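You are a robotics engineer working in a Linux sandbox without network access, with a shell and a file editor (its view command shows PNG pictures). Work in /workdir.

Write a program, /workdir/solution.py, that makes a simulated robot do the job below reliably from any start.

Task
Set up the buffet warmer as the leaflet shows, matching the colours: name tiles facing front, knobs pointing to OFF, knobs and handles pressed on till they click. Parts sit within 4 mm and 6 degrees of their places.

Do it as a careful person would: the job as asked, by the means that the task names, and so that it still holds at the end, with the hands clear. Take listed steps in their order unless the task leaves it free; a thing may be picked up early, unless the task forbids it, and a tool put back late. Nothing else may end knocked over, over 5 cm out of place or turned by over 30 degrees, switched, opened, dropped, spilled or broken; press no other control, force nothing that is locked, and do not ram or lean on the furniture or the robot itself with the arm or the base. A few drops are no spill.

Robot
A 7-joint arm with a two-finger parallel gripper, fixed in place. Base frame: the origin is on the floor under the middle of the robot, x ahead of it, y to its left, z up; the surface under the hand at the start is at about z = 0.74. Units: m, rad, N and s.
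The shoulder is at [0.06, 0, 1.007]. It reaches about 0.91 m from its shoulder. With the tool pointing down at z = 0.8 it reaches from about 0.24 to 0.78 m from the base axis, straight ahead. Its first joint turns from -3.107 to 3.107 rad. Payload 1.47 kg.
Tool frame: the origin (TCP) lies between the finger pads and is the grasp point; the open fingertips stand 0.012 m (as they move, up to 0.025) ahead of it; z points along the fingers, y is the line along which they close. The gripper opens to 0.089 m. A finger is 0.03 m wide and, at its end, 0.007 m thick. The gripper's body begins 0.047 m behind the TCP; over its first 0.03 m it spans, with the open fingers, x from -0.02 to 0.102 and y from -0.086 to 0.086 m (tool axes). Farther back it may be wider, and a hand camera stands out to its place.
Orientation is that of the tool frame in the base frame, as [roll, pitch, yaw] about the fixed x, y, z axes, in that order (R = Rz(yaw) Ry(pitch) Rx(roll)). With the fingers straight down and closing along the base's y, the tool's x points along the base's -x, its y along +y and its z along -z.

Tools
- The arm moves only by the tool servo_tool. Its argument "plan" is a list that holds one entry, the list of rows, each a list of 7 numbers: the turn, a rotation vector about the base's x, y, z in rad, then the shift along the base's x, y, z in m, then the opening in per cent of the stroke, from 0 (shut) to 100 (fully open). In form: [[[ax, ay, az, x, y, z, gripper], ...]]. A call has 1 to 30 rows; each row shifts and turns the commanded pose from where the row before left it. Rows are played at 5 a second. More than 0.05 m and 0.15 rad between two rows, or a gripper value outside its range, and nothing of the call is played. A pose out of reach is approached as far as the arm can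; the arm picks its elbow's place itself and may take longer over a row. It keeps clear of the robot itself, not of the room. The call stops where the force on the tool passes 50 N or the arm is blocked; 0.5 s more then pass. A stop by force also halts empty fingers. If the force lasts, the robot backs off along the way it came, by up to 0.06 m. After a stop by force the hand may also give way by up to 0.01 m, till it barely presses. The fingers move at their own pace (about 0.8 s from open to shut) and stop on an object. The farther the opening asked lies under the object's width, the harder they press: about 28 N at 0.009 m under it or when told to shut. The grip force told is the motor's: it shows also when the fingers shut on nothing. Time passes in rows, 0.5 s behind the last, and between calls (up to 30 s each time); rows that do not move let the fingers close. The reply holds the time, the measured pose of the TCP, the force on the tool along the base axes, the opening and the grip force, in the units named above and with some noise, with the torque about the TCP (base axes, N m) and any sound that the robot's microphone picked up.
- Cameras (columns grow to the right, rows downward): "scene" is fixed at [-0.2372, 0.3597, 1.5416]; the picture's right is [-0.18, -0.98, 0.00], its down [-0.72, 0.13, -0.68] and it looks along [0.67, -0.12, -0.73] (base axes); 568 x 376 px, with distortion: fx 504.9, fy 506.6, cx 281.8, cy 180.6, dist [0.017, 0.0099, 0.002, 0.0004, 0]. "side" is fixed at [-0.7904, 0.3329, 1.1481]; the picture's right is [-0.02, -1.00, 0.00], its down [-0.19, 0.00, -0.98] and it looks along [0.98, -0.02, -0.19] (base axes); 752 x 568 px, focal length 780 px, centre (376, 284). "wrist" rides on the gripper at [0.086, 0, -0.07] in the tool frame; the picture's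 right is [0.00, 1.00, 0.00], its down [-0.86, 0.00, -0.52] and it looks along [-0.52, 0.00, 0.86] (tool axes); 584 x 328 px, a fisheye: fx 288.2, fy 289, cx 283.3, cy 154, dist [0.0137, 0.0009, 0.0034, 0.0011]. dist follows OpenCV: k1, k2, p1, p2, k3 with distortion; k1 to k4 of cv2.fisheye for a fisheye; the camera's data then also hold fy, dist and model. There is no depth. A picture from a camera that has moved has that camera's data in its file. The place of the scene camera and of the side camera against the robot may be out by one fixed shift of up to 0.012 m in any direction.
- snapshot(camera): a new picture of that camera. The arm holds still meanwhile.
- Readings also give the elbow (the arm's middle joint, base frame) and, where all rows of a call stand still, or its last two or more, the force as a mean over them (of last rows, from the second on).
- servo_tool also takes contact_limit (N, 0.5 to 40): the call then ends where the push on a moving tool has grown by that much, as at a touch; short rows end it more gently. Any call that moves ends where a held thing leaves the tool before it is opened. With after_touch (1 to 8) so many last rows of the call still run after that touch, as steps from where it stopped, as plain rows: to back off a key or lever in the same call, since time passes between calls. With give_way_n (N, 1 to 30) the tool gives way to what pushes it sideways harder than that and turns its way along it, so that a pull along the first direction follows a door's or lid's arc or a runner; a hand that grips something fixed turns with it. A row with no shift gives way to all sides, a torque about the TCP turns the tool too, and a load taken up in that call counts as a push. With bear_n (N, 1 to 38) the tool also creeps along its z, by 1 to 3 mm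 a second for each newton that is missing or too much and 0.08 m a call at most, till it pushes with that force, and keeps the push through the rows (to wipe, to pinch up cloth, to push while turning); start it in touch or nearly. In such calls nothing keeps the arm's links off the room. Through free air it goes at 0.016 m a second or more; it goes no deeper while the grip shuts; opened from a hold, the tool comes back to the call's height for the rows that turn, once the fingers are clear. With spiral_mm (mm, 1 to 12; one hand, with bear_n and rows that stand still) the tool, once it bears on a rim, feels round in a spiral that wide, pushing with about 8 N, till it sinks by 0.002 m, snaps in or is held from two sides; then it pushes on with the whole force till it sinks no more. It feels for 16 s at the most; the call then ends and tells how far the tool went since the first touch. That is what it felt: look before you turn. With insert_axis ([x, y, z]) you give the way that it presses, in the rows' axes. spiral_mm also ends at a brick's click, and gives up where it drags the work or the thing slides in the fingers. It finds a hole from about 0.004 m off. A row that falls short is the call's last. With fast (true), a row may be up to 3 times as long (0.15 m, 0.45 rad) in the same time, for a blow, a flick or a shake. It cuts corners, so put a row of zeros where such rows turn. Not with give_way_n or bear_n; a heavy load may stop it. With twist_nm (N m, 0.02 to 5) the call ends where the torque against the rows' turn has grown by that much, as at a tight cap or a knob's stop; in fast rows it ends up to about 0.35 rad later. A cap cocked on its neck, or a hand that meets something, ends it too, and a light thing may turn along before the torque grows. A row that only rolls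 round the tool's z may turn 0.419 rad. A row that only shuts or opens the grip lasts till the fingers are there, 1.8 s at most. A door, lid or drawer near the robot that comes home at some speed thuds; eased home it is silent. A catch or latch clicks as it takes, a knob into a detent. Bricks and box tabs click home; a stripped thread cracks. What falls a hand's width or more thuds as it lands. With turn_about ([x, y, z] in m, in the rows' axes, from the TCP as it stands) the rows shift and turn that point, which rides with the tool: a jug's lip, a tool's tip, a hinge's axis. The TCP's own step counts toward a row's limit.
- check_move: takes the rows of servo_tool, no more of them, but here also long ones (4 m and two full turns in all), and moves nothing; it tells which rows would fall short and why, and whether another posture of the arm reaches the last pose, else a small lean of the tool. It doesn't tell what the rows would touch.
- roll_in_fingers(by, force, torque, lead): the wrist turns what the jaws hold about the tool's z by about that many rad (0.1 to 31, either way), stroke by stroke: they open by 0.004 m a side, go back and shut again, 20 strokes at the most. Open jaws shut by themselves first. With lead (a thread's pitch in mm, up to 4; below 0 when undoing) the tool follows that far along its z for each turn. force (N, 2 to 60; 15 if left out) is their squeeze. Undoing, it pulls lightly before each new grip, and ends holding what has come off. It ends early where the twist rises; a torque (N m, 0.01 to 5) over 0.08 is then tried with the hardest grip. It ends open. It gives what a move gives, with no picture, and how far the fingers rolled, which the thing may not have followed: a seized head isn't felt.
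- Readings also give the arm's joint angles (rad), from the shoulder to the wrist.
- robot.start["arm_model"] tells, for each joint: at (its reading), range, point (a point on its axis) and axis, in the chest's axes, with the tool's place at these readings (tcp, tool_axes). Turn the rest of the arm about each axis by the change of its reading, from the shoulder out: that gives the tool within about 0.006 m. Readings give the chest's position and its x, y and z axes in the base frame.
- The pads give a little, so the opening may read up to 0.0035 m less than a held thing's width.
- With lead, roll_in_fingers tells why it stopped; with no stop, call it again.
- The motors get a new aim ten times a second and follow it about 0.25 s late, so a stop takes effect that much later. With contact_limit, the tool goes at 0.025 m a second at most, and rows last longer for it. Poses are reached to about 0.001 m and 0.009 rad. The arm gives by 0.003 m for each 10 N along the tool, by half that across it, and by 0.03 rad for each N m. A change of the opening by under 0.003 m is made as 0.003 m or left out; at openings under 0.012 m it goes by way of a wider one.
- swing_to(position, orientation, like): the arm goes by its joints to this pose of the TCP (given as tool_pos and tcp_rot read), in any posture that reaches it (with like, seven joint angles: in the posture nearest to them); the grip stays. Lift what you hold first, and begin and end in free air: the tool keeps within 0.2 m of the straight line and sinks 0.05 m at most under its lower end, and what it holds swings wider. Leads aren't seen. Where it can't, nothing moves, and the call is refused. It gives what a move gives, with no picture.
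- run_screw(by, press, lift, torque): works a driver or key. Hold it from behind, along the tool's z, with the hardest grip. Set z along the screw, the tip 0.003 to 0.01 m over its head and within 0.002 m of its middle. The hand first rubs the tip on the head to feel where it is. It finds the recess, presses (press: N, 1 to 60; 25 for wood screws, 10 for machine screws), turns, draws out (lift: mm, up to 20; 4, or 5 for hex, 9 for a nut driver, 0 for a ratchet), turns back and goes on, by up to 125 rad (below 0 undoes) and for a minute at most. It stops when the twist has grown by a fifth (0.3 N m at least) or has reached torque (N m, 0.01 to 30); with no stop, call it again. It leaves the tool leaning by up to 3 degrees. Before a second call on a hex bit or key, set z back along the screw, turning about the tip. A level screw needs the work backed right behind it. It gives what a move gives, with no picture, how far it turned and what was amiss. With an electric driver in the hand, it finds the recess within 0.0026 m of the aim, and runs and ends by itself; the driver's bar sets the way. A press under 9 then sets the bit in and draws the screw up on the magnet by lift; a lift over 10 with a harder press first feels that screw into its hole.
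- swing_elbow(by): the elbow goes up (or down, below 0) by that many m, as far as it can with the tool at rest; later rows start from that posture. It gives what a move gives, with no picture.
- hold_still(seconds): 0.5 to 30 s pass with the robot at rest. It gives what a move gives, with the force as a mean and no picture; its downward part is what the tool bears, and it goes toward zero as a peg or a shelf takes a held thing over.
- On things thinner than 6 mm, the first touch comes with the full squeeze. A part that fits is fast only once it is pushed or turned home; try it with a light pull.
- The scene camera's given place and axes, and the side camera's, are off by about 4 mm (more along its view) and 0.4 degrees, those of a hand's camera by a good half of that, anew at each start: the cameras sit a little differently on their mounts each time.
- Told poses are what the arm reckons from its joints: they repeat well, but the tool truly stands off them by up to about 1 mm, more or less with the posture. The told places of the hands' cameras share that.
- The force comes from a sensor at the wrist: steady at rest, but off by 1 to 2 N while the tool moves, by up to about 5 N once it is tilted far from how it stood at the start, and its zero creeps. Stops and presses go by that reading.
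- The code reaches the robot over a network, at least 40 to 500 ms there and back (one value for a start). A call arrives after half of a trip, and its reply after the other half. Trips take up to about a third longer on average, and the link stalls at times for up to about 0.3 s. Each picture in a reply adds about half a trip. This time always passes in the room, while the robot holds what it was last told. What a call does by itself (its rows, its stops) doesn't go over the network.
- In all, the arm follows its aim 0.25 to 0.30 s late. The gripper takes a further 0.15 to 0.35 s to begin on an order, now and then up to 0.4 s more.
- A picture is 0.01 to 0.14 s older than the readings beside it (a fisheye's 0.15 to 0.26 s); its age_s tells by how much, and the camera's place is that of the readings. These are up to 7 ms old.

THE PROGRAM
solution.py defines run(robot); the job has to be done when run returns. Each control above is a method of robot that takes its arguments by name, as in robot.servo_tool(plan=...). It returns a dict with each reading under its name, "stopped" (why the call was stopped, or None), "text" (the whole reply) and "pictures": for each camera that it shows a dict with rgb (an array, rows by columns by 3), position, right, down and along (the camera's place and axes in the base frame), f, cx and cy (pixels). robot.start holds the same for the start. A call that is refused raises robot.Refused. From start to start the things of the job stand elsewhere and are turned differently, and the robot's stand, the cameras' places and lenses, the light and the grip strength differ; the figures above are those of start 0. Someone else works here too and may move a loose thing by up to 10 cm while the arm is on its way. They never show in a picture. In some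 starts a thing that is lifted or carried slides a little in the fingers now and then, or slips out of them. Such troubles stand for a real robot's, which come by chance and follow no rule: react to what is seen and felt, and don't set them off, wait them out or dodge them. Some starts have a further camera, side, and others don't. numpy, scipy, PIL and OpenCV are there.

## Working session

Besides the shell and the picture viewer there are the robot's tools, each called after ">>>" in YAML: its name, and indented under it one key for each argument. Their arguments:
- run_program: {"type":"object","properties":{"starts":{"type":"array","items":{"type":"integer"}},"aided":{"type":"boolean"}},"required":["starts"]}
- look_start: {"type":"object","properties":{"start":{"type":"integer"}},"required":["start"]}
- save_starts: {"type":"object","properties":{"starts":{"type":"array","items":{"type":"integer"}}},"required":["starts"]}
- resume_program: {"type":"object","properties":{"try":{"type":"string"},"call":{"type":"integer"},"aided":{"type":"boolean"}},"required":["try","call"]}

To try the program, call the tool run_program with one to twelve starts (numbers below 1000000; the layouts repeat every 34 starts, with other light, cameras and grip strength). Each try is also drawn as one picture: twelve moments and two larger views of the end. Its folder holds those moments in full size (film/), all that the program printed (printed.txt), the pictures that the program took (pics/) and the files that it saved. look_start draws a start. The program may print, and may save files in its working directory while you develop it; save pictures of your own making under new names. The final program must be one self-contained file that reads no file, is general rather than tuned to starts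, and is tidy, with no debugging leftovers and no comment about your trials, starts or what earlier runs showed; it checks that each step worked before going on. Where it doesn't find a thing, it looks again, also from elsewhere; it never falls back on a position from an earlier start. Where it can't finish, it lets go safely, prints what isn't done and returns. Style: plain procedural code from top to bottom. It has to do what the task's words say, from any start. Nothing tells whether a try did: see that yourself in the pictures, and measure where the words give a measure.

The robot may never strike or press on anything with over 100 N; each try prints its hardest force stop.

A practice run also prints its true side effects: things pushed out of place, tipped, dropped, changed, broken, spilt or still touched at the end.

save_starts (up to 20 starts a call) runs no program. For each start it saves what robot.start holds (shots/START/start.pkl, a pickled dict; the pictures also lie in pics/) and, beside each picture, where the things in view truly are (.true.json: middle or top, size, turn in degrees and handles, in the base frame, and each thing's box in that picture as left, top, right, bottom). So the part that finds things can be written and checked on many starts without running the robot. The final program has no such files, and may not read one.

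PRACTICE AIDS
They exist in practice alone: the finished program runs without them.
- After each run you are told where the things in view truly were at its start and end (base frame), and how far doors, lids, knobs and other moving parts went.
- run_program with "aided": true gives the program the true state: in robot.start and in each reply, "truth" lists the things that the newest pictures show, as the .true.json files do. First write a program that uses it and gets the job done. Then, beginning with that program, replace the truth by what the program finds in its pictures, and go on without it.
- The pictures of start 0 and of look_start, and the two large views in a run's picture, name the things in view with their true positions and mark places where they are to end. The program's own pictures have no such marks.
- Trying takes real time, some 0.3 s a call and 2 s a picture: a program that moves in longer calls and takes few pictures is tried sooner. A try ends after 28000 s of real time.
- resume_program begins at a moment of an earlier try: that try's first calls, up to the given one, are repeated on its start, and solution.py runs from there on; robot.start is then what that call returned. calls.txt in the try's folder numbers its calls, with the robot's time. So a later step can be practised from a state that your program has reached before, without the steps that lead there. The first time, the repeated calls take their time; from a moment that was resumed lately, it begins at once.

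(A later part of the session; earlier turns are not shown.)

>>> run_program:
  starts: [2,3,6,41,47,27,17,12,19,20,30,15]
  aided: true

```text
start 2: the program ran to its end; ended at 602 s after 279 calls; force stops 0; side effects: none; picture: runs/015_start2/film.png
truly, at the start (base frame, m): buffet warmer middle [0.521, 0.324, 0.783], turned 136.0 degrees; yellow crock middle [0.218, 0.491, 0.778], turned 47.0 degrees; crock lid middle [0.546, -0.039, 0.763], turned 41.0 degrees; yellow name tile middle [0.321, 0.168, 0.774], turned -48.0 degrees; yellow buffet spoon middle [0.483, 0.024, 0.816], turned -42.0 degrees; red crock middle [0.334, 0.6, 0.778], turned 3.0 degrees; crock lid middle [0.745, -0.124, 0.763], turned 49.0 degrees; red name tile middle [0.219, 0.279, 0.774], turned -48.0 degrees; red buffet spoon middle [0.439, 0.064, 0.816], turned -42.0 degrees; green crock middle [0.142, 0.371, 0.778], turned -38.0 degrees; crock lid middle [0.679, 0.0, 0.763], turned 45.0 degrees; green name tile middle [0.27, 0.224, 0.774], turned -48.0 degrees; green buffet spoon middle [0.394, 0.104, 0.816], turned -42.0 degrees; white heat knob middle [0.269, 0.348, 0.75], turned -3.0 degrees; white heat knob middle [0.299, 0.288, 0.75], turned -112.0 degrees; white heat knob middle [0.371, 0.246, 0.75], turned -66.0 degrees
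truly, at the end (base frame, m): buffet warmer middle [0.52, 0.323, 0.783], turned 137.0 degrees; yellow crock middle [0.218, 0.491, 0.778], turned 47.0 degrees; crock lid middle [0.546, -0.039, 0.763], turned 41.0 degrees; yellow name tile middle [0.321, 0.168, 0.774], turned -48.0 degrees; yellow buffet spoon middle [0.483, 0.024, 0.816], turned -42.0 degrees; red crock middle [0.334, 0.6, 0.778], turned 3.0 degrees; crock lid middle [0.745, -0.124, 0.763], turned 49.0 degrees; red name tile middle [0.219, 0.279, 0.774], turned -48.0 degrees; red buffet spoon middle [0.439, 0.064, 0.816], turned -42.0 degrees; green crock middle [0.142, 0.371, 0.778], turned -38.0 degrees; crock lid middle [0.679, 0.0, 0.763], turned 45.0 degrees; green name tile middle [0.27, 0.224, 0.774], turned -48.0 degrees; green buffet spoon middle [0.394, 0.104, 0.816], turned -42.0 degrees; white heat knob middle [0.548, 0.396, 0.782], turned 139.0 degrees; white heat knob middle [0.639, 0.31, 0.782], turned 137.0 degrees; white heat knob middle [0.457, 0.482, 0.782], turned 137.0 degrees
a knob: it does not click
a knob: it does not come free
a knob: it does not come free
a knob: it does not come free
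a knob: it does not come free
[]

start 3: the program ran to its end; ended at 326 s after 160 calls; force stops 0; side effects: none; picture: runs/015_start3/film.png
truly, at the start (base frame, m): buffet warmer middle [0.547, 0.37, 0.783], turned -46.0 degrees; yellow crock middle [0.251, 0.512, 0.778], turned -114.0 degrees; crock lid middle [0.588, 0.001, 0.763], turned 45.0 degrees; yellow name tile middle [0.37, 0.201, 0.774], turned -42.0 degrees; yellow buffet spoon middle [0.493, 0.047, 0.816], turned -41.0 degrees; red crock middle [0.304, 0.646, 0.778], turned 126.0 degrees; crock lid middle [0.759, -0.092, 0.763], turned 140.0 degrees; red name tile middle [0.258, 0.301, 0.774], turned -42.0 degrees; red buffet spoon middle [0.448, 0.086, 0.816], turned -41.0 degrees; green crock middle [0.161, 0.409, 0.778], turned -143.0 degrees; crock lid middle [0.714, 0.035, 0.763], turned 45.0 degrees; green name tile middle [0.314, 0.251, 0.774], turned -42.0 degrees; green buffet spoon middle [0.403, 0.126, 0.816], turned -41.0 degrees; white heat knob middle [0.273, 0.396, 0.75], turned -22.0 degrees; white heat knob middle [0.317, 0.346, 0.75], turned -104.0 degrees; white heat knob middle [0.375, 0.285, 0.75], turned 8.0 degrees
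truly, at the end (base frame, m): buffet warmer middle [0.547, 0.37, 0.783], turned -46.0 degrees; yellow crock middle [0.251, 0.512, 0.778], turned -114.0 degrees; crock lid middle [0.588, 0.001, 0.763], turned 45.0 degrees; yellow name tile middle [0.37, 0.201, 0.774], turned -42.0 degrees; yellow buffet spoon middle [0.493, 0.047, 0.816], turned -41.0 degrees; red crock middle [0.304, 0.646, 0.778], turned 126.0 degrees; crock lid middle [0.759, -0.092, 0.763], turned 140.0 degrees; red name tile middle [0.258, 0.301, 0.774], turned -42.0 degrees; red buffet spoon middle [0.448, 0.086, 0.816], turned -41.0 degrees; green crock middle [0.161, 0.409, 0.778], turned -143.0 degrees; crock lid middle [0.714, 0.035, 0.763], turned 45.0 degrees; green name tile middle [0.314, 0.251, 0.774], turned -42.0 degrees; green buffet spoon middle [0.403, 0.126, 0.816], turned -41.0 degrees; white heat knob middle [0.273, 0.396, 0.75], turned -22.0 degrees; white heat knob middle [0.317, 0.346, 0.75], turned -104.0 degrees; white heat knob middle [0.375, 0.285, 0.75], turned 8.0 degrees
a handle: the fingers did not get hold of it
a handle: the fingers did not get hold of it
a handle: the fingers did not get hold of it
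a handle: the fingers did not get hold of it
a handle: the fingers did not get hold of it
[]

start 6: the program ran to its end; ended at 310 s after 161 calls; force stops 0; side effects: none; picture: runs/015_start6/film.png
truly, at the start (base frame, m): buffet warmer middle [0.704, 0.275, 0.783], turned -44.0 degrees; yellow crock middle [0.428, 0.454, 0.778], turned -166.0 degrees; crock lid middle [0.753, -0.055, 0.763], turned 43.0 degrees; yellow name tile middle [0.457, 0.142, 0.774], turned -48.0 degrees; yellow buffet spoon middle [0.631, -0.026, 0.816], turned -44.0 degrees; red crock middle [0.542, 0.552, 0.778], turned -114.0 degrees; crock lid middle [0.813, -0.187, 0.763], turned -106.0 degrees; red name tile middle [0.356, 0.253, 0.774], turned -48.0 degrees; red buffet spoon middle [0.588, 0.016, 0.816], turned -44.0 degrees; green crock middle [0.299, 0.355, 0.778], turned 149.0 degrees; crock lid middle [0.91, -0.097, 0.763], turned -137.0 degrees; green name tile middle [0.407, 0.198, 0.774], turned -48.0 degrees; green buffet spoon middle [0.545, 0.057, 0.816], turned -44.0 degrees; white heat knob middle [0.425, 0.31, 0.75], turned -7.0 degrees; white heat knob middle [0.466, 0.255, 0.75], turned -106.0 degrees; white heat knob middle [0.523, 0.208, 0.75], turned 14.0 degrees
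truly, at the end (base frame, m): buffet warmer middle [0.704, 0.275, 0.783], turned -44.0 degrees; yellow crock middle [0.428, 0.454, 0.778], turned -166.0 degrees; crock lid middle [0.753, -0.055, 0.763], turned 43.0 degrees; yellow name tile middle [0.457, 0.142, 0.774], turned -48.0 degrees; yellow buffet spoon middle [0.631, -0.026, 0.816], turned -44.0 degrees; red crock middle [0.542, 0.552, 0.778], turned -114.0 degrees; crock lid middle [0.813, -0.187, 0.763], turned -106.0 degrees; red name tile middle [0.356, 0.253, 0.774], turned -48.0 degrees; red buffet spoon middle [0.588, 0.016, 0.816], turned -44.0 degrees; green crock middle [0.299, 0.355, 0.778], turned 149.0 degrees; crock lid middle [0.91, -0.097, 0.763], turned -137.0 degrees; green name tile middle [0.407, 0.198, 0.774], turned -48.0 degrees; green buffet spoon middle [0.545, 0.057, 0.816], turned -44.0 degrees; white heat knob middle [0.425, 0.31, 0.75], turned -7.0 degrees; white heat knob middle [0.466, 0.255, 0.75], turned -106.0 degrees; white heat knob middle [0.523, 0.208, 0.75], turned 14.0 degrees
a handle: the fingers did not get hold of it
a handle: the fingers did not get hold of it
a handle: the fingers did not get hold of it
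a handle: the fingers did not get hold of it
a handle: the fingers did not get hold of it
[]

start 41: the program ran to its end; ended at 1306 s after 799 calls; force stops 0; side effects: none; picture: runs/015_start41/film.png
truly, at the start (base frame, m): buffet warmer middle [0.618, 0.262, 0.783], turned -44.0 degrees; yellow crock middle [0.351, 0.465, 0.778], turned 47.0 degrees; crock lid middle [0.659, -0.069, 0.763], turned 45.0 degrees; yellow name tile middle [0.436, 0.114, 0.774], turned -39.0 degrees; yellow buffet spoon middle [0.578, -0.031, 0.816], turned -52.0 degrees; red crock middle [0.448, 0.556, 0.778], turned 15.0 degrees; crock lid middle [0.857, -0.161, 0.763], turned 63.0 degrees; red name tile middle [0.32, 0.209, 0.774], turned -39.0 degrees; red buffet spoon middle [0.541, 0.016, 0.816], turned -52.0 degrees; green crock middle [0.238, 0.351, 0.778], turned -100.0 degrees; crock lid middle [0.785, -0.035, 0.763], turned 45.0 degrees; green name tile middle [0.378, 0.162, 0.774], turned -39.0 degrees; green buffet spoon middle [0.504, 0.063, 0.816], turned -52.0 degrees; white heat knob middle [0.369, 0.3, 0.75], turned -40.0 degrees; white heat knob middle [0.408, 0.259, 0.75], turned -97.0 degrees; white heat knob middle [0.457, 0.217, 0.75], turned 25.0 degrees
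truly, at the end (base frame, m): buffet warmer middle [0.618, 0.262, 0.783], turned -44.0 degrees; yellow crock middle [0.545, 0.365, 0.803], turned 32.0 degrees; crock lid middle [0.546, 0.365, 0.859], turned 91.0 degrees; yellow name tile middle [0.459, 0.316, 0.794], turned -44.0 degrees; yellow buffet spoon middle [0.578, -0.031, 0.816], turned -52.0 degrees; red crock middle [0.634, 0.277, 0.803], turned -29.0 degrees; crock lid middle [0.724, 0.19, 0.859], turned 94.0 degrees; red name tile middle [0.323, 0.211, 0.774], turned -41.0 degrees; red buffet spoon middle [0.541, 0.016, 0.816], turned -52.0 degrees; green crock middle [0.724, 0.19, 0.803], turned -148.0 degrees; crock lid middle [0.635, 0.278, 0.859], turned 76.0 degrees; green name tile middle [0.379, 0.162, 0.774], turned -41.0 degrees; green buffet spoon middle [0.504, 0.063, 0.816], turned -52.0 degrees; white heat knob middle [0.679, 0.102, 0.782], turned -47.0 degrees; white heat knob middle [0.5, 0.276, 0.782], turned -42.0 degrees; white heat knob middle [0.589, 0.189, 0.782], turned -43.0 degrees
yellow tile: it does not go into its seat
yellow tile: it does not go into its seat
yellow tile: it does not go into its seat
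yellow tile: it does not go into its seat
red tile: there is no place to look from
red tile: there is no place to look from
red tile: there is no place to look from
red tile: there is no place to look from
red tile: there is no place to look from
[]

start 47: the program ran to its end; ended at 502 s after 235 calls; force stops 0; side effects: none; picture: runs/015_start47/film.png
truly, at the start (base frame, m): buffet warmer middle [0.68, 0.325, 0.783], turned -46.0 degrees; yellow crock middle [0.379, 0.445, 0.778], turned 45.0 degrees; crock lid middle [0.719, -0.088, 0.763], turned -37.0 degrees; yellow name tile middle [0.468, 0.156, 0.774], turned -38.0 degrees; yellow buffet spoon middle [0.642, -0.014, 0.816], turned -52.0 degrees; red crock middle [0.439, 0.576, 0.778], turned 125.0 degrees; crock lid middle [0.904, -0.129, 0.763], turned -145.0 degrees; red name tile middle [0.35, 0.248, 0.774], turned -38.0 degrees; red buffet spoon middle [0.605, 0.033, 0.816], turned -52.0 degrees; green crock middle [0.26, 0.368, 0.778], turned -14.0 degrees; crock lid middle [0.822, -0.004, 0.763], turned 48.0 degrees; green name tile middle [0.409, 0.202, 0.774], turned -38.0 degrees; green buffet spoon middle [0.569, 0.081, 0.816], turned -52.0 degrees; white heat knob middle [0.421, 0.352, 0.75], turned -21.0 degrees; white heat knob middle [0.441, 0.281, 0.75], turned -106.0 degrees; white heat knob middle [0.493, 0.231, 0.75], turned 33.0 degrees
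truly, at the end (base frame, m): buffet warmer middle [0.672, 0.322, 0.783], turned -48.0 degrees; yellow crock middle [0.379, 0.445, 0.778], turned 45.0 degrees; crock lid middle [0.719, -0.088, 0.763], turned -37.0 degrees; yellow name tile middle [0.468, 0.156, 0.774], turned -38.0 degrees; yellow buffet spoon middle [0.642, -0.014, 0.816], turned -52.0 degrees; red crock middle [0.439, 0.576, 0.778], turned 125.0 degrees; crock lid middle [0.904, -0.129, 0.763], turned -145.0 degrees; red name tile middle [0.35, 0.248, 0.774], turned -38.0 degrees; red buffet spoon middle [0.605, 0.033, 0.816], turned -52.0 degrees; green crock middle [0.26, 0.368, 0.778], turned -14.0 degrees; crock lid middle [0.822, -0.004, 0.763], turned 48.0 degrees; green name tile middle [0.409, 0.202, 0.774], turned -38.0 degrees; green buffet spoon middle [0.569, 0.081, 0.816], turned -52.0 degrees; white heat knob middle [0.639, 0.251, 0.782], turned -50.0 degrees; white heat knob middle [0.555, 0.344, 0.782], turned -48.0 degrees; white heat knob middle [0.493, 0.231, 0.75], turned 33.0 degrees
a knob: it does not click
a knob: it does not come free
a knob: it does not come free
a knob: it does not come free
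a knob: it does not come free
[('knob', None)]

start 27: the program ran to its end; ended at 1328 s after 673 calls; force stops 0; side effects: none; picture: runs/015_start27/film.png
truly, at the start (base frame, m): buffet warmer middle [0.445, 0.391, 0.783], turned -47.0 degrees; yellow crock middle [0.175, 0.537, 0.778], turned 129.0 degrees; crock lid middle [0.535, -0.034, 0.763], turned 133.0 degrees; yellow name tile middle [0.291, 0.185, 0.774], turned -44.0 degrees; yellow buffet spoon middle [0.412, 0.045, 0.816], turned -46.0 degrees; red crock middle [0.27, 0.641, 0.778], turned 79.0 degrees; crock lid middle [0.713, -0.096, 0.763], turned -62.0 degrees; red name tile middle [0.184, 0.29, 0.774], turned -44.0 degrees; red buffet spoon middle [0.37, 0.088, 0.816], turned -46.0 degrees; green crock middle [0.11, 0.411, 0.778], turned 65.0 degrees; crock lid middle [0.646, 0.025, 0.763], turned 48.0 degrees; green name tile middle [0.237, 0.238, 0.774], turned -44.0 degrees; green buffet spoon middle [0.329, 0.131, 0.816], turned -46.0 degrees; white heat knob middle [0.21, 0.374, 0.75], turned -19.0 degrees; white heat knob middle [0.264, 0.347, 0.75], turned -88.0 degrees; white heat knob middle [0.309, 0.283, 0.75], turned -10.0 degrees
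truly, at the end (base frame, m): buffet warmer middle [0.445, 0.391, 0.783], turned -47.0 degrees; yellow crock middle [0.376, 0.498, 0.803], turned 128.0 degrees; crock lid middle [0.463, 0.407, 0.859], turned 176.0 degrees; yellow name tile middle [0.288, 0.453, 0.794], turned -47.0 degrees; yellow buffet spoon middle [0.43, 0.549, 0.844], turned -47.0 degrees; red crock middle [0.462, 0.406, 0.803], turned 59.0 degrees; crock lid middle [0.547, 0.315, 0.859], turned -19.0 degrees; red name tile middle [0.374, 0.362, 0.794], turned -47.0 degrees; red buffet spoon middle [0.516, 0.457, 0.844], turned -41.0 degrees; green crock middle [0.548, 0.315, 0.803], turned 19.0 degrees; crock lid middle [0.376, 0.499, 0.859], turned 106.0 degrees; green name tile middle [0.458, 0.27, 0.794], turned -47.0 degrees; green buffet spoon middle [0.602, 0.365, 0.844], turned -44.0 degrees; white heat knob middle [0.497, 0.228, 0.782], turned -42.0 degrees; white heat knob middle [0.412, 0.32, 0.782], turned -46.0 degrees; white heat knob middle [0.327, 0.411, 0.782], turned -46.0 degrees
green crock: the fingers did not get hold of it
yellow tile: there is no place to look from
[('crock', 'yellow')]

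start 17: the program ran to its end; ended at 195 s after 106 calls; force stops 0; side effects: none; picture: runs/015_start17/film.png
truly, at the start (base frame, m): buffet warmer middle [0.622, 0.333, 0.783], turned -47.0 degrees; yellow crock middle [0.378, 0.518, 0.778], turned -106.0 degrees; crock lid middle [0.746, -0.105, 0.763], turned 49.0 degrees; yellow name tile middle [0.442, 0.154, 0.774], turned -44.0 degrees; yellow buffet spoon middle [0.609, 0.042, 0.816], turned -48.0 degrees; red crock middle [0.494, 0.631, 0.778], turned 17.0 degrees; crock lid middle [0.9, -0.192, 0.763], turned -86.0 degrees; red name tile middle [0.334, 0.258, 0.774], turned -44.0 degrees; red buffet spoon middle [0.569, 0.087, 0.816], turned -48.0 degrees; green crock middle [0.281, 0.387, 0.778], turned -11.0 degrees; crock lid middle [0.805, 0.011, 0.763], turned 50.0 degrees; green name tile middle [0.388, 0.206, 0.774], turned -44.0 degrees; green buffet spoon middle [0.529, 0.131, 0.816], turned -48.0 degrees; white heat knob middle [0.382, 0.322, 0.75], turned 8.0 degrees; white heat knob middle [0.424, 0.278, 0.75], turned 93.0 degrees; white heat knob middle [0.489, 0.249, 0.75], turned 24.0 degrees
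truly, at the end (base frame, m): buffet warmer middle [0.622, 0.333, 0.783], turned -47.0 degrees; yellow crock middle [0.378, 0.518, 0.778], turned -106.0 degrees; crock lid middle [0.746, -0.105, 0.763], turned 49.0 degrees; yellow name tile middle [0.442, 0.154, 0.774], turned -44.0 degrees; yellow buffet spoon middle [0.609, 0.042, 0.816], turned -48.0 degrees; red crock middle [0.494, 0.631, 0.778], turned 17.0 degrees; crock lid middle [0.9, -0.192, 0.763], turned -86.0 degrees; red name tile middle [0.334, 0.258, 0.774], turned -44.0 degrees; red buffet spoon middle [0.569, 0.087, 0.816], turned -48.0 degrees; green crock middle [0.281, 0.387, 0.778], turned -11.0 degrees; crock lid middle [0.805, 0.011, 0.763], turned 50.0 degrees; green name tile middle [0.388, 0.206, 0.774], turned -44.0 degrees; green buffet spoon middle [0.529, 0.131, 0.816], turned -48.0 degrees; white heat knob middle [0.382, 0.322, 0.75], turned 8.0 degrees; white heat knob middle [0.424, 0.278, 0.75], turned 93.0 degrees; white heat knob middle [0.489, 0.249, 0.75], turned 24.0 degrees
a handle: no grip reaches both it and its place
a handle: no grip reaches both it and its place
a handle: no grip reaches both it and its place
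a handle: no grip reaches both it and its place
a handle: no grip reaches both it and its place
[]

start 12: the program ran to its end; ended at 316 s after 198 calls; force stops 0; side effects: none; picture: runs/015_start12/film.png
truly, at the start (base frame, m): buffet warmer middle [0.591, 0.328, 0.783], turned -44.0 degrees; yellow crock middle [0.258, 0.487, 0.778], turned 156.0 degrees; crock lid middle [0.642, -0.075, 0.763], turned 40.0 degrees; yellow name tile middle [0.376, 0.154, 0.774], turned -48.0 degrees; yellow buffet spoon middle [0.542, 0.013, 0.816], turned -39.0 degrees; red crock middle [0.418, 0.611, 0.778], turned 117.0 degrees; crock lid middle [0.771, -0.177, 0.763], turned -148.0 degrees; red name tile middle [0.276, 0.266, 0.774], turned -48.0 degrees; red buffet spoon middle [0.496, 0.05, 0.816], turned -39.0 degrees; green crock middle [0.165, 0.383, 0.778], turned 27.0 degrees; crock lid middle [0.741, 0.003, 0.763], turned 43.0 degrees; green name tile middle [0.326, 0.21, 0.774], turned -48.0 degrees; green buffet spoon middle [0.449, 0.088, 0.816], turned -39.0 degrees; white heat knob middle [0.311, 0.317, 0.75], turned -42.0 degrees; white heat knob middle [0.361, 0.267, 0.75], turned -127.0 degrees; white heat knob middle [0.394, 0.309, 0.75], turned 6.0 degrees
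truly, at the end (base frame, m): buffet warmer middle [0.591, 0.328, 0.783], turned -44.0 degrees; yellow crock middle [0.258, 0.487, 0.778], turned 156.0 degrees; crock lid middle [0.642, -0.075, 0.763], turned 40.0 degrees; yellow name tile middle [0.376, 0.154, 0.774], turned -48.0 degrees; yellow buffet spoon middle [0.542, 0.013, 0.816], turned -39.0 degrees; red crock middle [0.418, 0.611, 0.778], turned 117.0 degrees; crock lid middle [0.771, -0.177, 0.763], turned -148.0 degrees; red name tile middle [0.276, 0.266, 0.774], turned -48.0 degrees; red buffet spoon middle [0.496, 0.05, 0.816], turned -39.0 degrees; green crock middle [0.165, 0.383, 0.778], turned 27.0 degrees; crock lid middle [0.741, 0.003, 0.763], turned 43.0 degrees; green name tile middle [0.326, 0.21, 0.774], turned -48.0 degrees; green buffet spoon middle [0.449, 0.088, 0.816], turned -39.0 degrees; white heat knob middle [0.311, 0.317, 0.75], turned -42.0 degrees; white heat knob middle [0.361, 0.267, 0.75], turned -127.0 degrees; white heat knob middle [0.394, 0.309, 0.75], turned 6.0 degrees
a handle: the fingers did not get hold of it
a handle: the fingers did not get hold of it
a handle: the fingers did not get hold of it
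a handle: it is not where it was
a handle: the fingers did not get hold of it
[]

start 19: the program ran to its end; ended at 329 s after 165 calls; force stops 0; side effects: none; picture: runs/015_start19/film.png
truly, at the start (base frame, m): buffet warmer middle [0.569, 0.392, 0.783], turned -45.0 degrees; yellow crock middle [0.264, 0.566, 0.778], turned -76.0 degrees; crock lid middle [0.63, 0.022, 0.763], turned 49.0 degrees; yellow name tile middle [0.368, 0.222, 0.774], turned -46.0 degrees; yellow buffet spoon middle [0.528, 0.074, 0.816], turned -52.0 degrees; red crock middle [0.399, 0.646, 0.778], turned -121.0 degrees; crock lid middle [0.843, -0.095, 0.763], turned -154.0 degrees; red name tile middle [0.264, 0.33, 0.774], turned -46.0 degrees; red buffet spoon middle [0.491, 0.121, 0.816], turned -52.0 degrees; green crock middle [0.194, 0.423, 0.778], turned 32.0 degrees; crock lid middle [0.75, 0.071, 0.763], turned 45.0 degrees; green name tile middle [0.316, 0.276, 0.774], turned -46.0 degrees; green buffet spoon middle [0.454, 0.168, 0.816], turned -52.0 degrees; white heat knob middle [0.321, 0.405, 0.75], turned -24.0 degrees; white heat knob middle [0.37, 0.37, 0.75], turned -78.0 degrees; white heat knob middle [0.405, 0.304, 0.75], turned 32.0 degrees
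truly, at the end (base frame, m): buffet warmer middle [0.569, 0.392, 0.783], turned -45.0 degrees; yellow crock middle [0.264, 0.566, 0.778], turned -76.0 degrees; crock lid middle [0.63, 0.022, 0.763], turned 49.0 degrees; yellow name tile middle [0.368, 0.222, 0.774], turned -46.0 degrees; yellow buffet spoon middle [0.528, 0.074, 0.816], turned -52.0 degrees; red crock middle [0.399, 0.646, 0.778], turned -121.0 degrees; crock lid middle [0.843, -0.095, 0.763], turned -154.0 degrees; red name tile middle [0.264, 0.33, 0.774], turned -46.0 degrees; red buffet spoon middle [0.491, 0.121, 0.816], turned -52.0 degrees; green crock middle [0.194, 0.423, 0.778], turned 32.0 degrees; crock lid middle [0.75, 0.071, 0.763], turned 45.0 degrees; green name tile middle [0.316, 0.276, 0.774], turned -46.0 degrees; green buffet spoon middle [0.454, 0.168, 0.816], turned -52.0 degrees; white heat knob middle [0.321, 0.405, 0.75], turned -24.0 degrees; white heat knob middle [0.37, 0.37, 0.75], turned -78.0 degrees; white heat knob middle [0.405, 0.304, 0.75], turned 32.0 degrees
a handle: the fingers did not get hold of it
a handle: the fingers did not get hold of it
a handle: the fingers did not get hold of it
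a handle: the fingers did not get hold of it
a handle: the fingers did not get hold of it
[]

start 20: the program ran to its end; ended at 1138 s after 551 calls; force stops 0; side effects: none; picture: runs/015_start20/film.png
truly, at the start (base frame, m): buffet warmer middle [0.586, 0.467, 0.783], turned -42.0 degrees; yellow crock middle [0.3, 0.622, 0.778], turned 101.0 degrees; crock lid middle [0.604, 0.094, 0.763], turned -121.0 degrees; yellow name tile middle [0.393, 0.33, 0.774], turned -45.0 degrees; yellow buffet spoon middle [0.536, 0.167, 0.816], turned -54.0 degrees; red crock middle [0.43, 0.722, 0.778], turned 46.0 degrees; crock lid middle [0.784, -0.019, 0.763], turned 102.0 degrees; red name tile middle [0.287, 0.437, 0.774], turned -45.0 degrees; red buffet spoon middle [0.501, 0.216, 0.816], turned -54.0 degrees; green crock middle [0.191, 0.511, 0.778], turned 147.0 degrees; crock lid middle [0.737, 0.149, 0.763], turned 50.0 degrees; green name tile middle [0.34, 0.383, 0.774], turned -45.0 degrees; green buffet spoon middle [0.466, 0.265, 0.816], turned -54.0 degrees; white heat knob middle [0.332, 0.5, 0.75], turned 16.0 degrees; white heat knob middle [0.384, 0.435, 0.75], turned -98.0 degrees; white heat knob middle [0.421, 0.384, 0.75], turned 36.0 degrees
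truly, at the end (base frame, m): buffet warmer middle [0.586, 0.467, 0.783], turned -42.0 degrees; yellow crock middle [0.508, 0.568, 0.803], turned 59.0 degrees; crock lid middle [0.695, 0.401, 0.859], turned -132.0 degrees; yellow name tile middle [0.424, 0.515, 0.794], turned -42.0 degrees; yellow buffet spoon middle [0.536, 0.167, 0.816], turned -54.0 degrees; red crock middle [0.601, 0.485, 0.803], turned 18.0 degrees; crock lid middle [0.508, 0.568, 0.859], turned 150.0 degrees; red name tile middle [0.517, 0.431, 0.794], turned -42.0 degrees; red buffet spoon middle [0.501, 0.216, 0.816], turned -54.0 degrees; green crock middle [0.695, 0.402, 0.803], turned 91.0 degrees; crock lid middle [0.601, 0.485, 0.859], turned 83.0 degrees; green name tile middle [0.612, 0.348, 0.794], turned -42.0 degrees; green buffet spoon middle [0.466, 0.265, 0.816], turned -54.0 degrees; white heat knob middle [0.56, 0.393, 0.782], turned -40.0 degrees; white heat knob middle [0.467, 0.476, 0.782], turned -42.0 degrees; white heat knob middle [0.654, 0.31, 0.782], turned -41.0 degrees
a knob: the fingers did not get hold of it
yellow spoon: it is not where it was
yellow spoon: it is not where it was
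yellow spoon: it is not where it was
yellow spoon: it is not where it was
yellow spoon: it is not where it was
[('crock', 'yellow')]

start 30: the program ran to its end; ended at 883 s after 465 calls; force stops 0; side effects: none; picture: runs/015_start30/film.png
truly, at the start (base frame, m): buffet warmer middle [0.673, 0.334, 0.783], turned -42.0 degrees; yellow crock middle [0.386, 0.489, 0.778], turned 48.0 degrees; crock lid middle [0.673, -0.054, 0.763], turned -42.0 degrees; yellow name tile middle [0.436, 0.154, 0.774], turned -47.0 degrees; yellow buffet spoon middle [0.627, 0.037, 0.816], turned -45.0 degrees; red crock middle [0.477, 0.589, 0.778], turned -17.0 degrees; crock lid middle [0.916, -0.136, 0.763], turned -157.0 degrees; red name tile middle [0.333, 0.264, 0.774], turned -47.0 degrees; red buffet spoon middle [0.585, 0.08, 0.816], turned -45.0 degrees; green crock middle [0.275, 0.409, 0.778], turned 54.0 degrees; crock lid middle [0.809, -0.011, 0.763], turned 42.0 degrees; green name tile middle [0.385, 0.209, 0.774], turned -47.0 degrees; green buffet spoon middle [0.543, 0.122, 0.816], turned -45.0 degrees; white heat knob middle [0.386, 0.361, 0.75], turned -19.0 degrees; white heat knob middle [0.417, 0.285, 0.75], turned 81.0 degrees; white heat knob middle [0.492, 0.27, 0.75], turned 47.0 degrees
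truly, at the end (base frame, m): buffet warmer middle [0.673, 0.334, 0.783], turned -42.0 degrees; yellow crock middle [0.596, 0.436, 0.803], turned 35.0 degrees; crock lid middle [0.595, 0.437, 0.859], turned -8.0 degrees; yellow name tile middle [0.512, 0.382, 0.794], turned -42.0 degrees; yellow buffet spoon middle [0.627, 0.037, 0.816], turned -45.0 degrees; red crock middle [0.688, 0.353, 0.803], turned -43.0 degrees; crock lid middle [0.78, 0.269, 0.859], turned -153.0 degrees; red name tile middle [0.333, 0.264, 0.774], turned -47.0 degrees; red buffet spoon middle [0.585, 0.08, 0.816], turned -45.0 degrees; green crock middle [0.782, 0.268, 0.803], turned 12.0 degrees; crock lid middle [0.687, 0.351, 0.859], turned 75.0 degrees; green name tile middle [0.384, 0.209, 0.774], turned -47.0 degrees; green buffet spoon middle [0.543, 0.122, 0.816], turned -45.0 degrees; white heat knob middle [0.554, 0.344, 0.782], turned -43.0 degrees; white heat knob middle [0.647, 0.261, 0.782], turned -41.0 degrees; white heat knob middle [0.74, 0.177, 0.782], turned -44.0 degrees
red tile: there is no place to look from
red tile: there is no place to look from
red tile: there is no place to look from
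red tile: there is no place to look from
red tile: there is no place to look from
[('crock', 'yellow')]

start 15: the program ran to its end; ended at 815 s after 450 calls; force stops 0; side effects: none; picture: runs/015_start15/film.png
truly, at the start (base frame, m): buffet warmer middle [0.507, 0.321, 0.783], turned -47.0 degrees; yellow crock middle [0.226, 0.473, 0.778], turned -56.0 degrees; crock lid middle [0.567, -0.053, 0.763], turned 47.0 degrees; yellow name tile middle [0.301, 0.171, 0.774], turned -46.0 degrees; yellow buffet spoon middle [0.439, 0.027, 0.816], turned -50.0 degrees; red crock middle [0.32, 0.589, 0.778], turned 45.0 degrees; crock lid middle [0.755, -0.133, 0.763], turned -18.0 degrees; red name tile middle [0.196, 0.279, 0.774], turned -46.0 degrees; red buffet spoon middle [0.4, 0.073, 0.816], turned -50.0 degrees; green crock middle [0.135, 0.377, 0.778], turned 124.0 degrees; crock lid middle [0.679, 0.0, 0.763], turned 45.0 degrees; green name tile middle [0.248, 0.225, 0.774], turned -46.0 degrees; green buffet spoon middle [0.362, 0.119, 0.816], turned -50.0 degrees; white heat knob middle [0.253, 0.345, 0.75], turned -21.0 degrees; white heat knob middle [0.292, 0.299, 0.75], turned -82.0 degrees; white heat knob middle [0.334, 0.258, 0.75], turned 6.0 degrees
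truly, at the end (base frame, m): buffet warmer middle [0.507, 0.321, 0.783], turned -47.0 degrees; yellow crock middle [0.437, 0.427, 0.803], turned -58.0 degrees; crock lid middle [0.523, 0.336, 0.859], turned 91.0 degrees; yellow name tile middle [0.288, 0.18, 0.774], turned -46.0 degrees; yellow buffet spoon middle [0.449, 0.118, 0.816], turned -25.0 degrees; red crock middle [0.523, 0.336, 0.803], turned 13.0 degrees; crock lid middle [0.609, 0.246, 0.859], turned 24.0 degrees; red name tile middle [0.184, 0.288, 0.774], turned -46.0 degrees; red buffet spoon middle [0.396, 0.139, 0.816], turned -26.0 degrees; green crock middle [0.609, 0.245, 0.803], turned 63.0 degrees; crock lid middle [0.437, 0.428, 0.859], turned 88.0 degrees; green name tile middle [0.236, 0.234, 0.774], turned -46.0 degrees; green buffet spoon middle [0.342, 0.164, 0.816], turned -26.0 degrees; white heat knob middle [0.561, 0.159, 0.782], turned -46.0 degrees; white heat knob middle [0.475, 0.249, 0.782], turned -43.0 degrees; white heat knob middle [0.389, 0.34, 0.782], turned -47.0 degrees
yellow tile: it is not where it was
yellow tile: there is no place to look from
yellow tile: there is no place to look from
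yellow tile: there is no place to look from
yellow tile: there is no place to look from
[('crock', 'yellow'), ('crock', 'red')]
```

```bash
cd /workdir; grep -A12 "TAKE handle" runs/015_start3/log.txt | sed -n 14,30p | cut -c1-220; echo; grep -B14 "does not click" runs/015_start2/log.txt | cut -c1-200; grep -B22 "does not click" runs/015_start47/log.txt | cut -c1-200
```

```text
--
t146 TAKE handle None cost 2.9 w11 grip z [-0. -1. -0.] x [ 1. -0.  0.] at [ 188.1 -211.9    9.5] r[  30.2 -110.  -110. ] [ 0.1  0.3  0.2  2.1 -0.1  0.8 -2.5]
    v17 fit handle 0.34 d [-3.3 -2.1  0. ] t [ 0.   0.  -0.1] [ 184.8 -214.     9.5] r[  30.1 -110.  -110. ]
      shows 0.36
    t163 play {} asked [0. 0. 0.] went [0.  0.  0.2] F [0.4 0.  0.1] gap 16.1 |  
a handle: the fingers did not get hold of it
t177 known warmer:0.00 table:0.00 leaflet:0.00 crock:0.47 crock:0.72 crock:0.75 lid:1.29 lid:1.27 lid:1.25 spoon:0.97 spoon:1.07 spoon:1.06 tile:0.88 tile:1.05 tile:1.21 handle:1.21 knob:1.31 knob:1.09 knob:0.95 handle:0
    v21 fit handle 0.37 d [3.3 2.6 0. ] t [-0.  -0.  -0.1] [ 187.2 -210.2    9.5] r[  29.9 -110.2 -110.2]
      shows 0.41
    v22 fit handle 0.41 d [0.3 0.4 0. ] t [-0. -0. -0.] [ 187.6 -209.8    9.5] r[  29.8 -110.2 -110.2]
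      shows 0.44
t185 TAKE handle None cost 2.9 w11 grip z [-0. -1. -0.] x [ 1. -0.  0.] at [ 187.6 -209.8    9.5] r[  29.8 -110.2 -110.2] [ 0.1  0.3  0.2  2.  -0.1  0.8 -2.5]
    v23 fit handle 0.36 d [ 0.1 -0.5  0. ] t [-0.  -0.   0.2] [ 187.6 -210.3    9.5] r[  30.  -110.1 -110.1]
      shows 0.22
    t202 play {} asked [0. 0. 0.] went [0. 0. 0.] F [0.2 0.  0. ] gap 16.1 |  
a handle: the fingers did not get hold of it
t217 known warmer:0.00 table:0.00 leaflet:0.00 crock:0.47 crock:0.72 crock:0.75 lid:1.29 lid:1.27 lid:1.25 spoon:0.97 spoon:1.07 spoon:1.06 tile:0.88 tile:1.05 tile:1.21 handle:1.21 knob:1.31 knob:1.09 knob:0.95 handle:0

      TRUE in hand-est [-1.4  0.5  0.6] yaw 0.6 tilt 0
    v29 fit warmer 0.81 d [-0.5  0.1 -0.2] t [0. 0. 0.] [-0.  0.  0.] r[0. 0. 0.]
      above 2.3 F [ 0.2 -0.1  0.2] off [0.4 0.4]
    t434 play {'bear_n': 17, 'insert_axis': [0, 0, -1]} asked [0. 0. 0.] went [0.1 0.  0. ] F [-6.3 -8.1 17.2] gap 30.0 |  
    t436 play {'bear_n': 21, 'insert_axis': [0, 0, -1]} asked [0. 0. 0.] went [ 0.   0.1 -2.2] F [-7.8 -9.2 19.8] gap 30.0 |  
    t438 play {'bear_n': 25, 'insert_axis': [0, 0, -1]} asked [0. 0. 0.] went [-0.4  0.  -3.6] F [ -9.7 -12.2  25.7] gap 30.0 |  
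    t440 play {'bear_n': 2, 'insert_axis': [0, 0, -1]} asked [0. 0. 0.] went [ 0.  -0.1 -0.1] F [0.5 0.1 0.2] gap 30.0 |  heard: snap
    t442 NEWPOS white heat knob [459. 483. 782.] tilt 0 yaw 137.0 tool [459.9 483.4 797. ] was [array([549., 397., 782.])]
    t446 play {} asked [0. 0. 0.] went [ 0.   0.  -0.1] F [ 0.2  0.  -0.4] gap 0.0 |  
    t454 play {'bear_n': 16, 'insert_axis': [0, 0, -1]} asked [0. 0. 0.] went [ 0.2  0.1 -0.1] F [-5.8 -7.3 15.6] gap 0.0 |  
    t456 play {'bear_n': 22, 'insert_axis': [0, 0, -1]} asked [0. 0. 0.] went [0.1 0.  0. ] F [ -8.2 -10.2  21.7] gap 0.0 |  
    t458 play {'bear_n': 28, 'insert_axis': [0, 0, -1]} asked [0. 0. 0.] went [ 0.2 -0.1 -0.1] F [-10.5 -13.1  27.8] gap 0.0 |  
    t461 play {'bear_n': 36, 'insert_axis': [0, 0, -1]} asked [0. 0. 0.] went [ 0.4 -0.1  0.1] F [-12.6 -17.   36.4] gap 0.0 |  
      TRUE placed-est [0.2 0.4 0. ] yaw 0.8 tilt 0
a knob: it does not click
    v23 fit knob 0.62 d [-0.1 -0.3  0. ] t [0. 0. 0.] [-200.6 -189.2    0. ] r[ 0.   0.  25.5]
      shows 0.75
t307 TAKE knob None cost 1.5 w30 grip z [-0.1  0.3 -0.9] x [-0.2  0.9  0.3] at [-200.6 -189.2    0. ] r[ 0.   0.  22.8] [ 0.5  0.1  0.2  2.4  0.5  0.4 -1.2]
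    v24 fit knob 0.66 d [0.3 0.1 0. ] t [0. 0. 0.] [-200.2 -189.2    0. ] r[ 0.   0.  22.8]
      shows 0.74
    t325 play {} asked [0. 0. 0.] went [ 0.  -0.1 -0.1] F [-0.2  0.2  0.2] gap 29.6 |  
    v25 fit knob 0.39 d [0.1 0.  0.2] t [-0.  0.  0.] in hand
      slid [ 0.1  0.  -0.8]
      TRUE in hand-est [-0.2  0.1 -0.1] yaw -0.1 tilt 1
    v25 fit warmer 0.83 d [ 0.4 -0.  -0.2] t [0. 0. 0.] [-0. -0.  0.] r[ 0.  0. -0.]
      above 1.8 F [-0.3  0.   0.5] off [0.4 0.6]
    t342 play {'bear_n': 17, 'insert_axis': [0, 0, -1]} asked [0. 0. 0.] went [ 0.3  0.3 -1. ] F [-7.4 -2.8 15.8] gap 29.6 |  
    t344 play {'bear_n': 21, 'insert_axis': [0, 0, -1]} asked [0. 0. 0.] went [ 0.6  0.8 -3. ] F [-10.2  -3.   21.5] gap 29.6 |  
    t346 play {'bear_n': 25, 'insert_axis': [0, 0, -1]} asked [0. 0. 0.] went [0. 0. 0.] F [-12.   -3.7  24.4] gap 29.6 |  
    t350 NEWPOS white heat knob [649. 252. 782.] tilt 0 yaw -49.0 tool [647.2 250.1 800.8] was [array([562., 342., 782.])]
    t350 play {} asked [0. 0. 0.] went [-0.8 -1.2 -0.3] F [ 0.2 -0.7  2.8] gap 34.8 |  heard: snap
    t354 play {} asked [0. 0. 0.] went [ 0.1  0.3 -0.1] F [-0.1  0.2  0. ] gap 0.0 |  
    t361 play {'bear_n': 16, 'insert_axis': [0, 0, -1]} asked [0. 0. 0.] went [ 0.4  0.  -0.2] F [-8.6 -3.  15.6] gap 0.0 |  
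    t363 play {'bear_n': 22, 'insert_axis': [0, 0, -1]} asked [0. 0. 0.] went [0.1 0.  0. ] F [-9.8 -3.8 20.9] gap 0.0 |  
    t365 play {'bear_n': 28, 'insert_axis': [0, 0, -1]} asked [0. 0. 0.] went [ 0.3 -0.1 -0.1] F [-13.9  -5.5  27.9] gap 0.0 |  
    t367 play {'bear_n': 36, 'insert_axis': [0, 0, -1]} asked [0. 0. 0.] went [ 0.2 -0.1 -0.1] F [-18.9  -7.3  36.4] gap 0.0 |  
      TRUE placed-est [ 1.4 -0.8  0. ] yaw -3.3 tilt 0
a knob: it does not click
```

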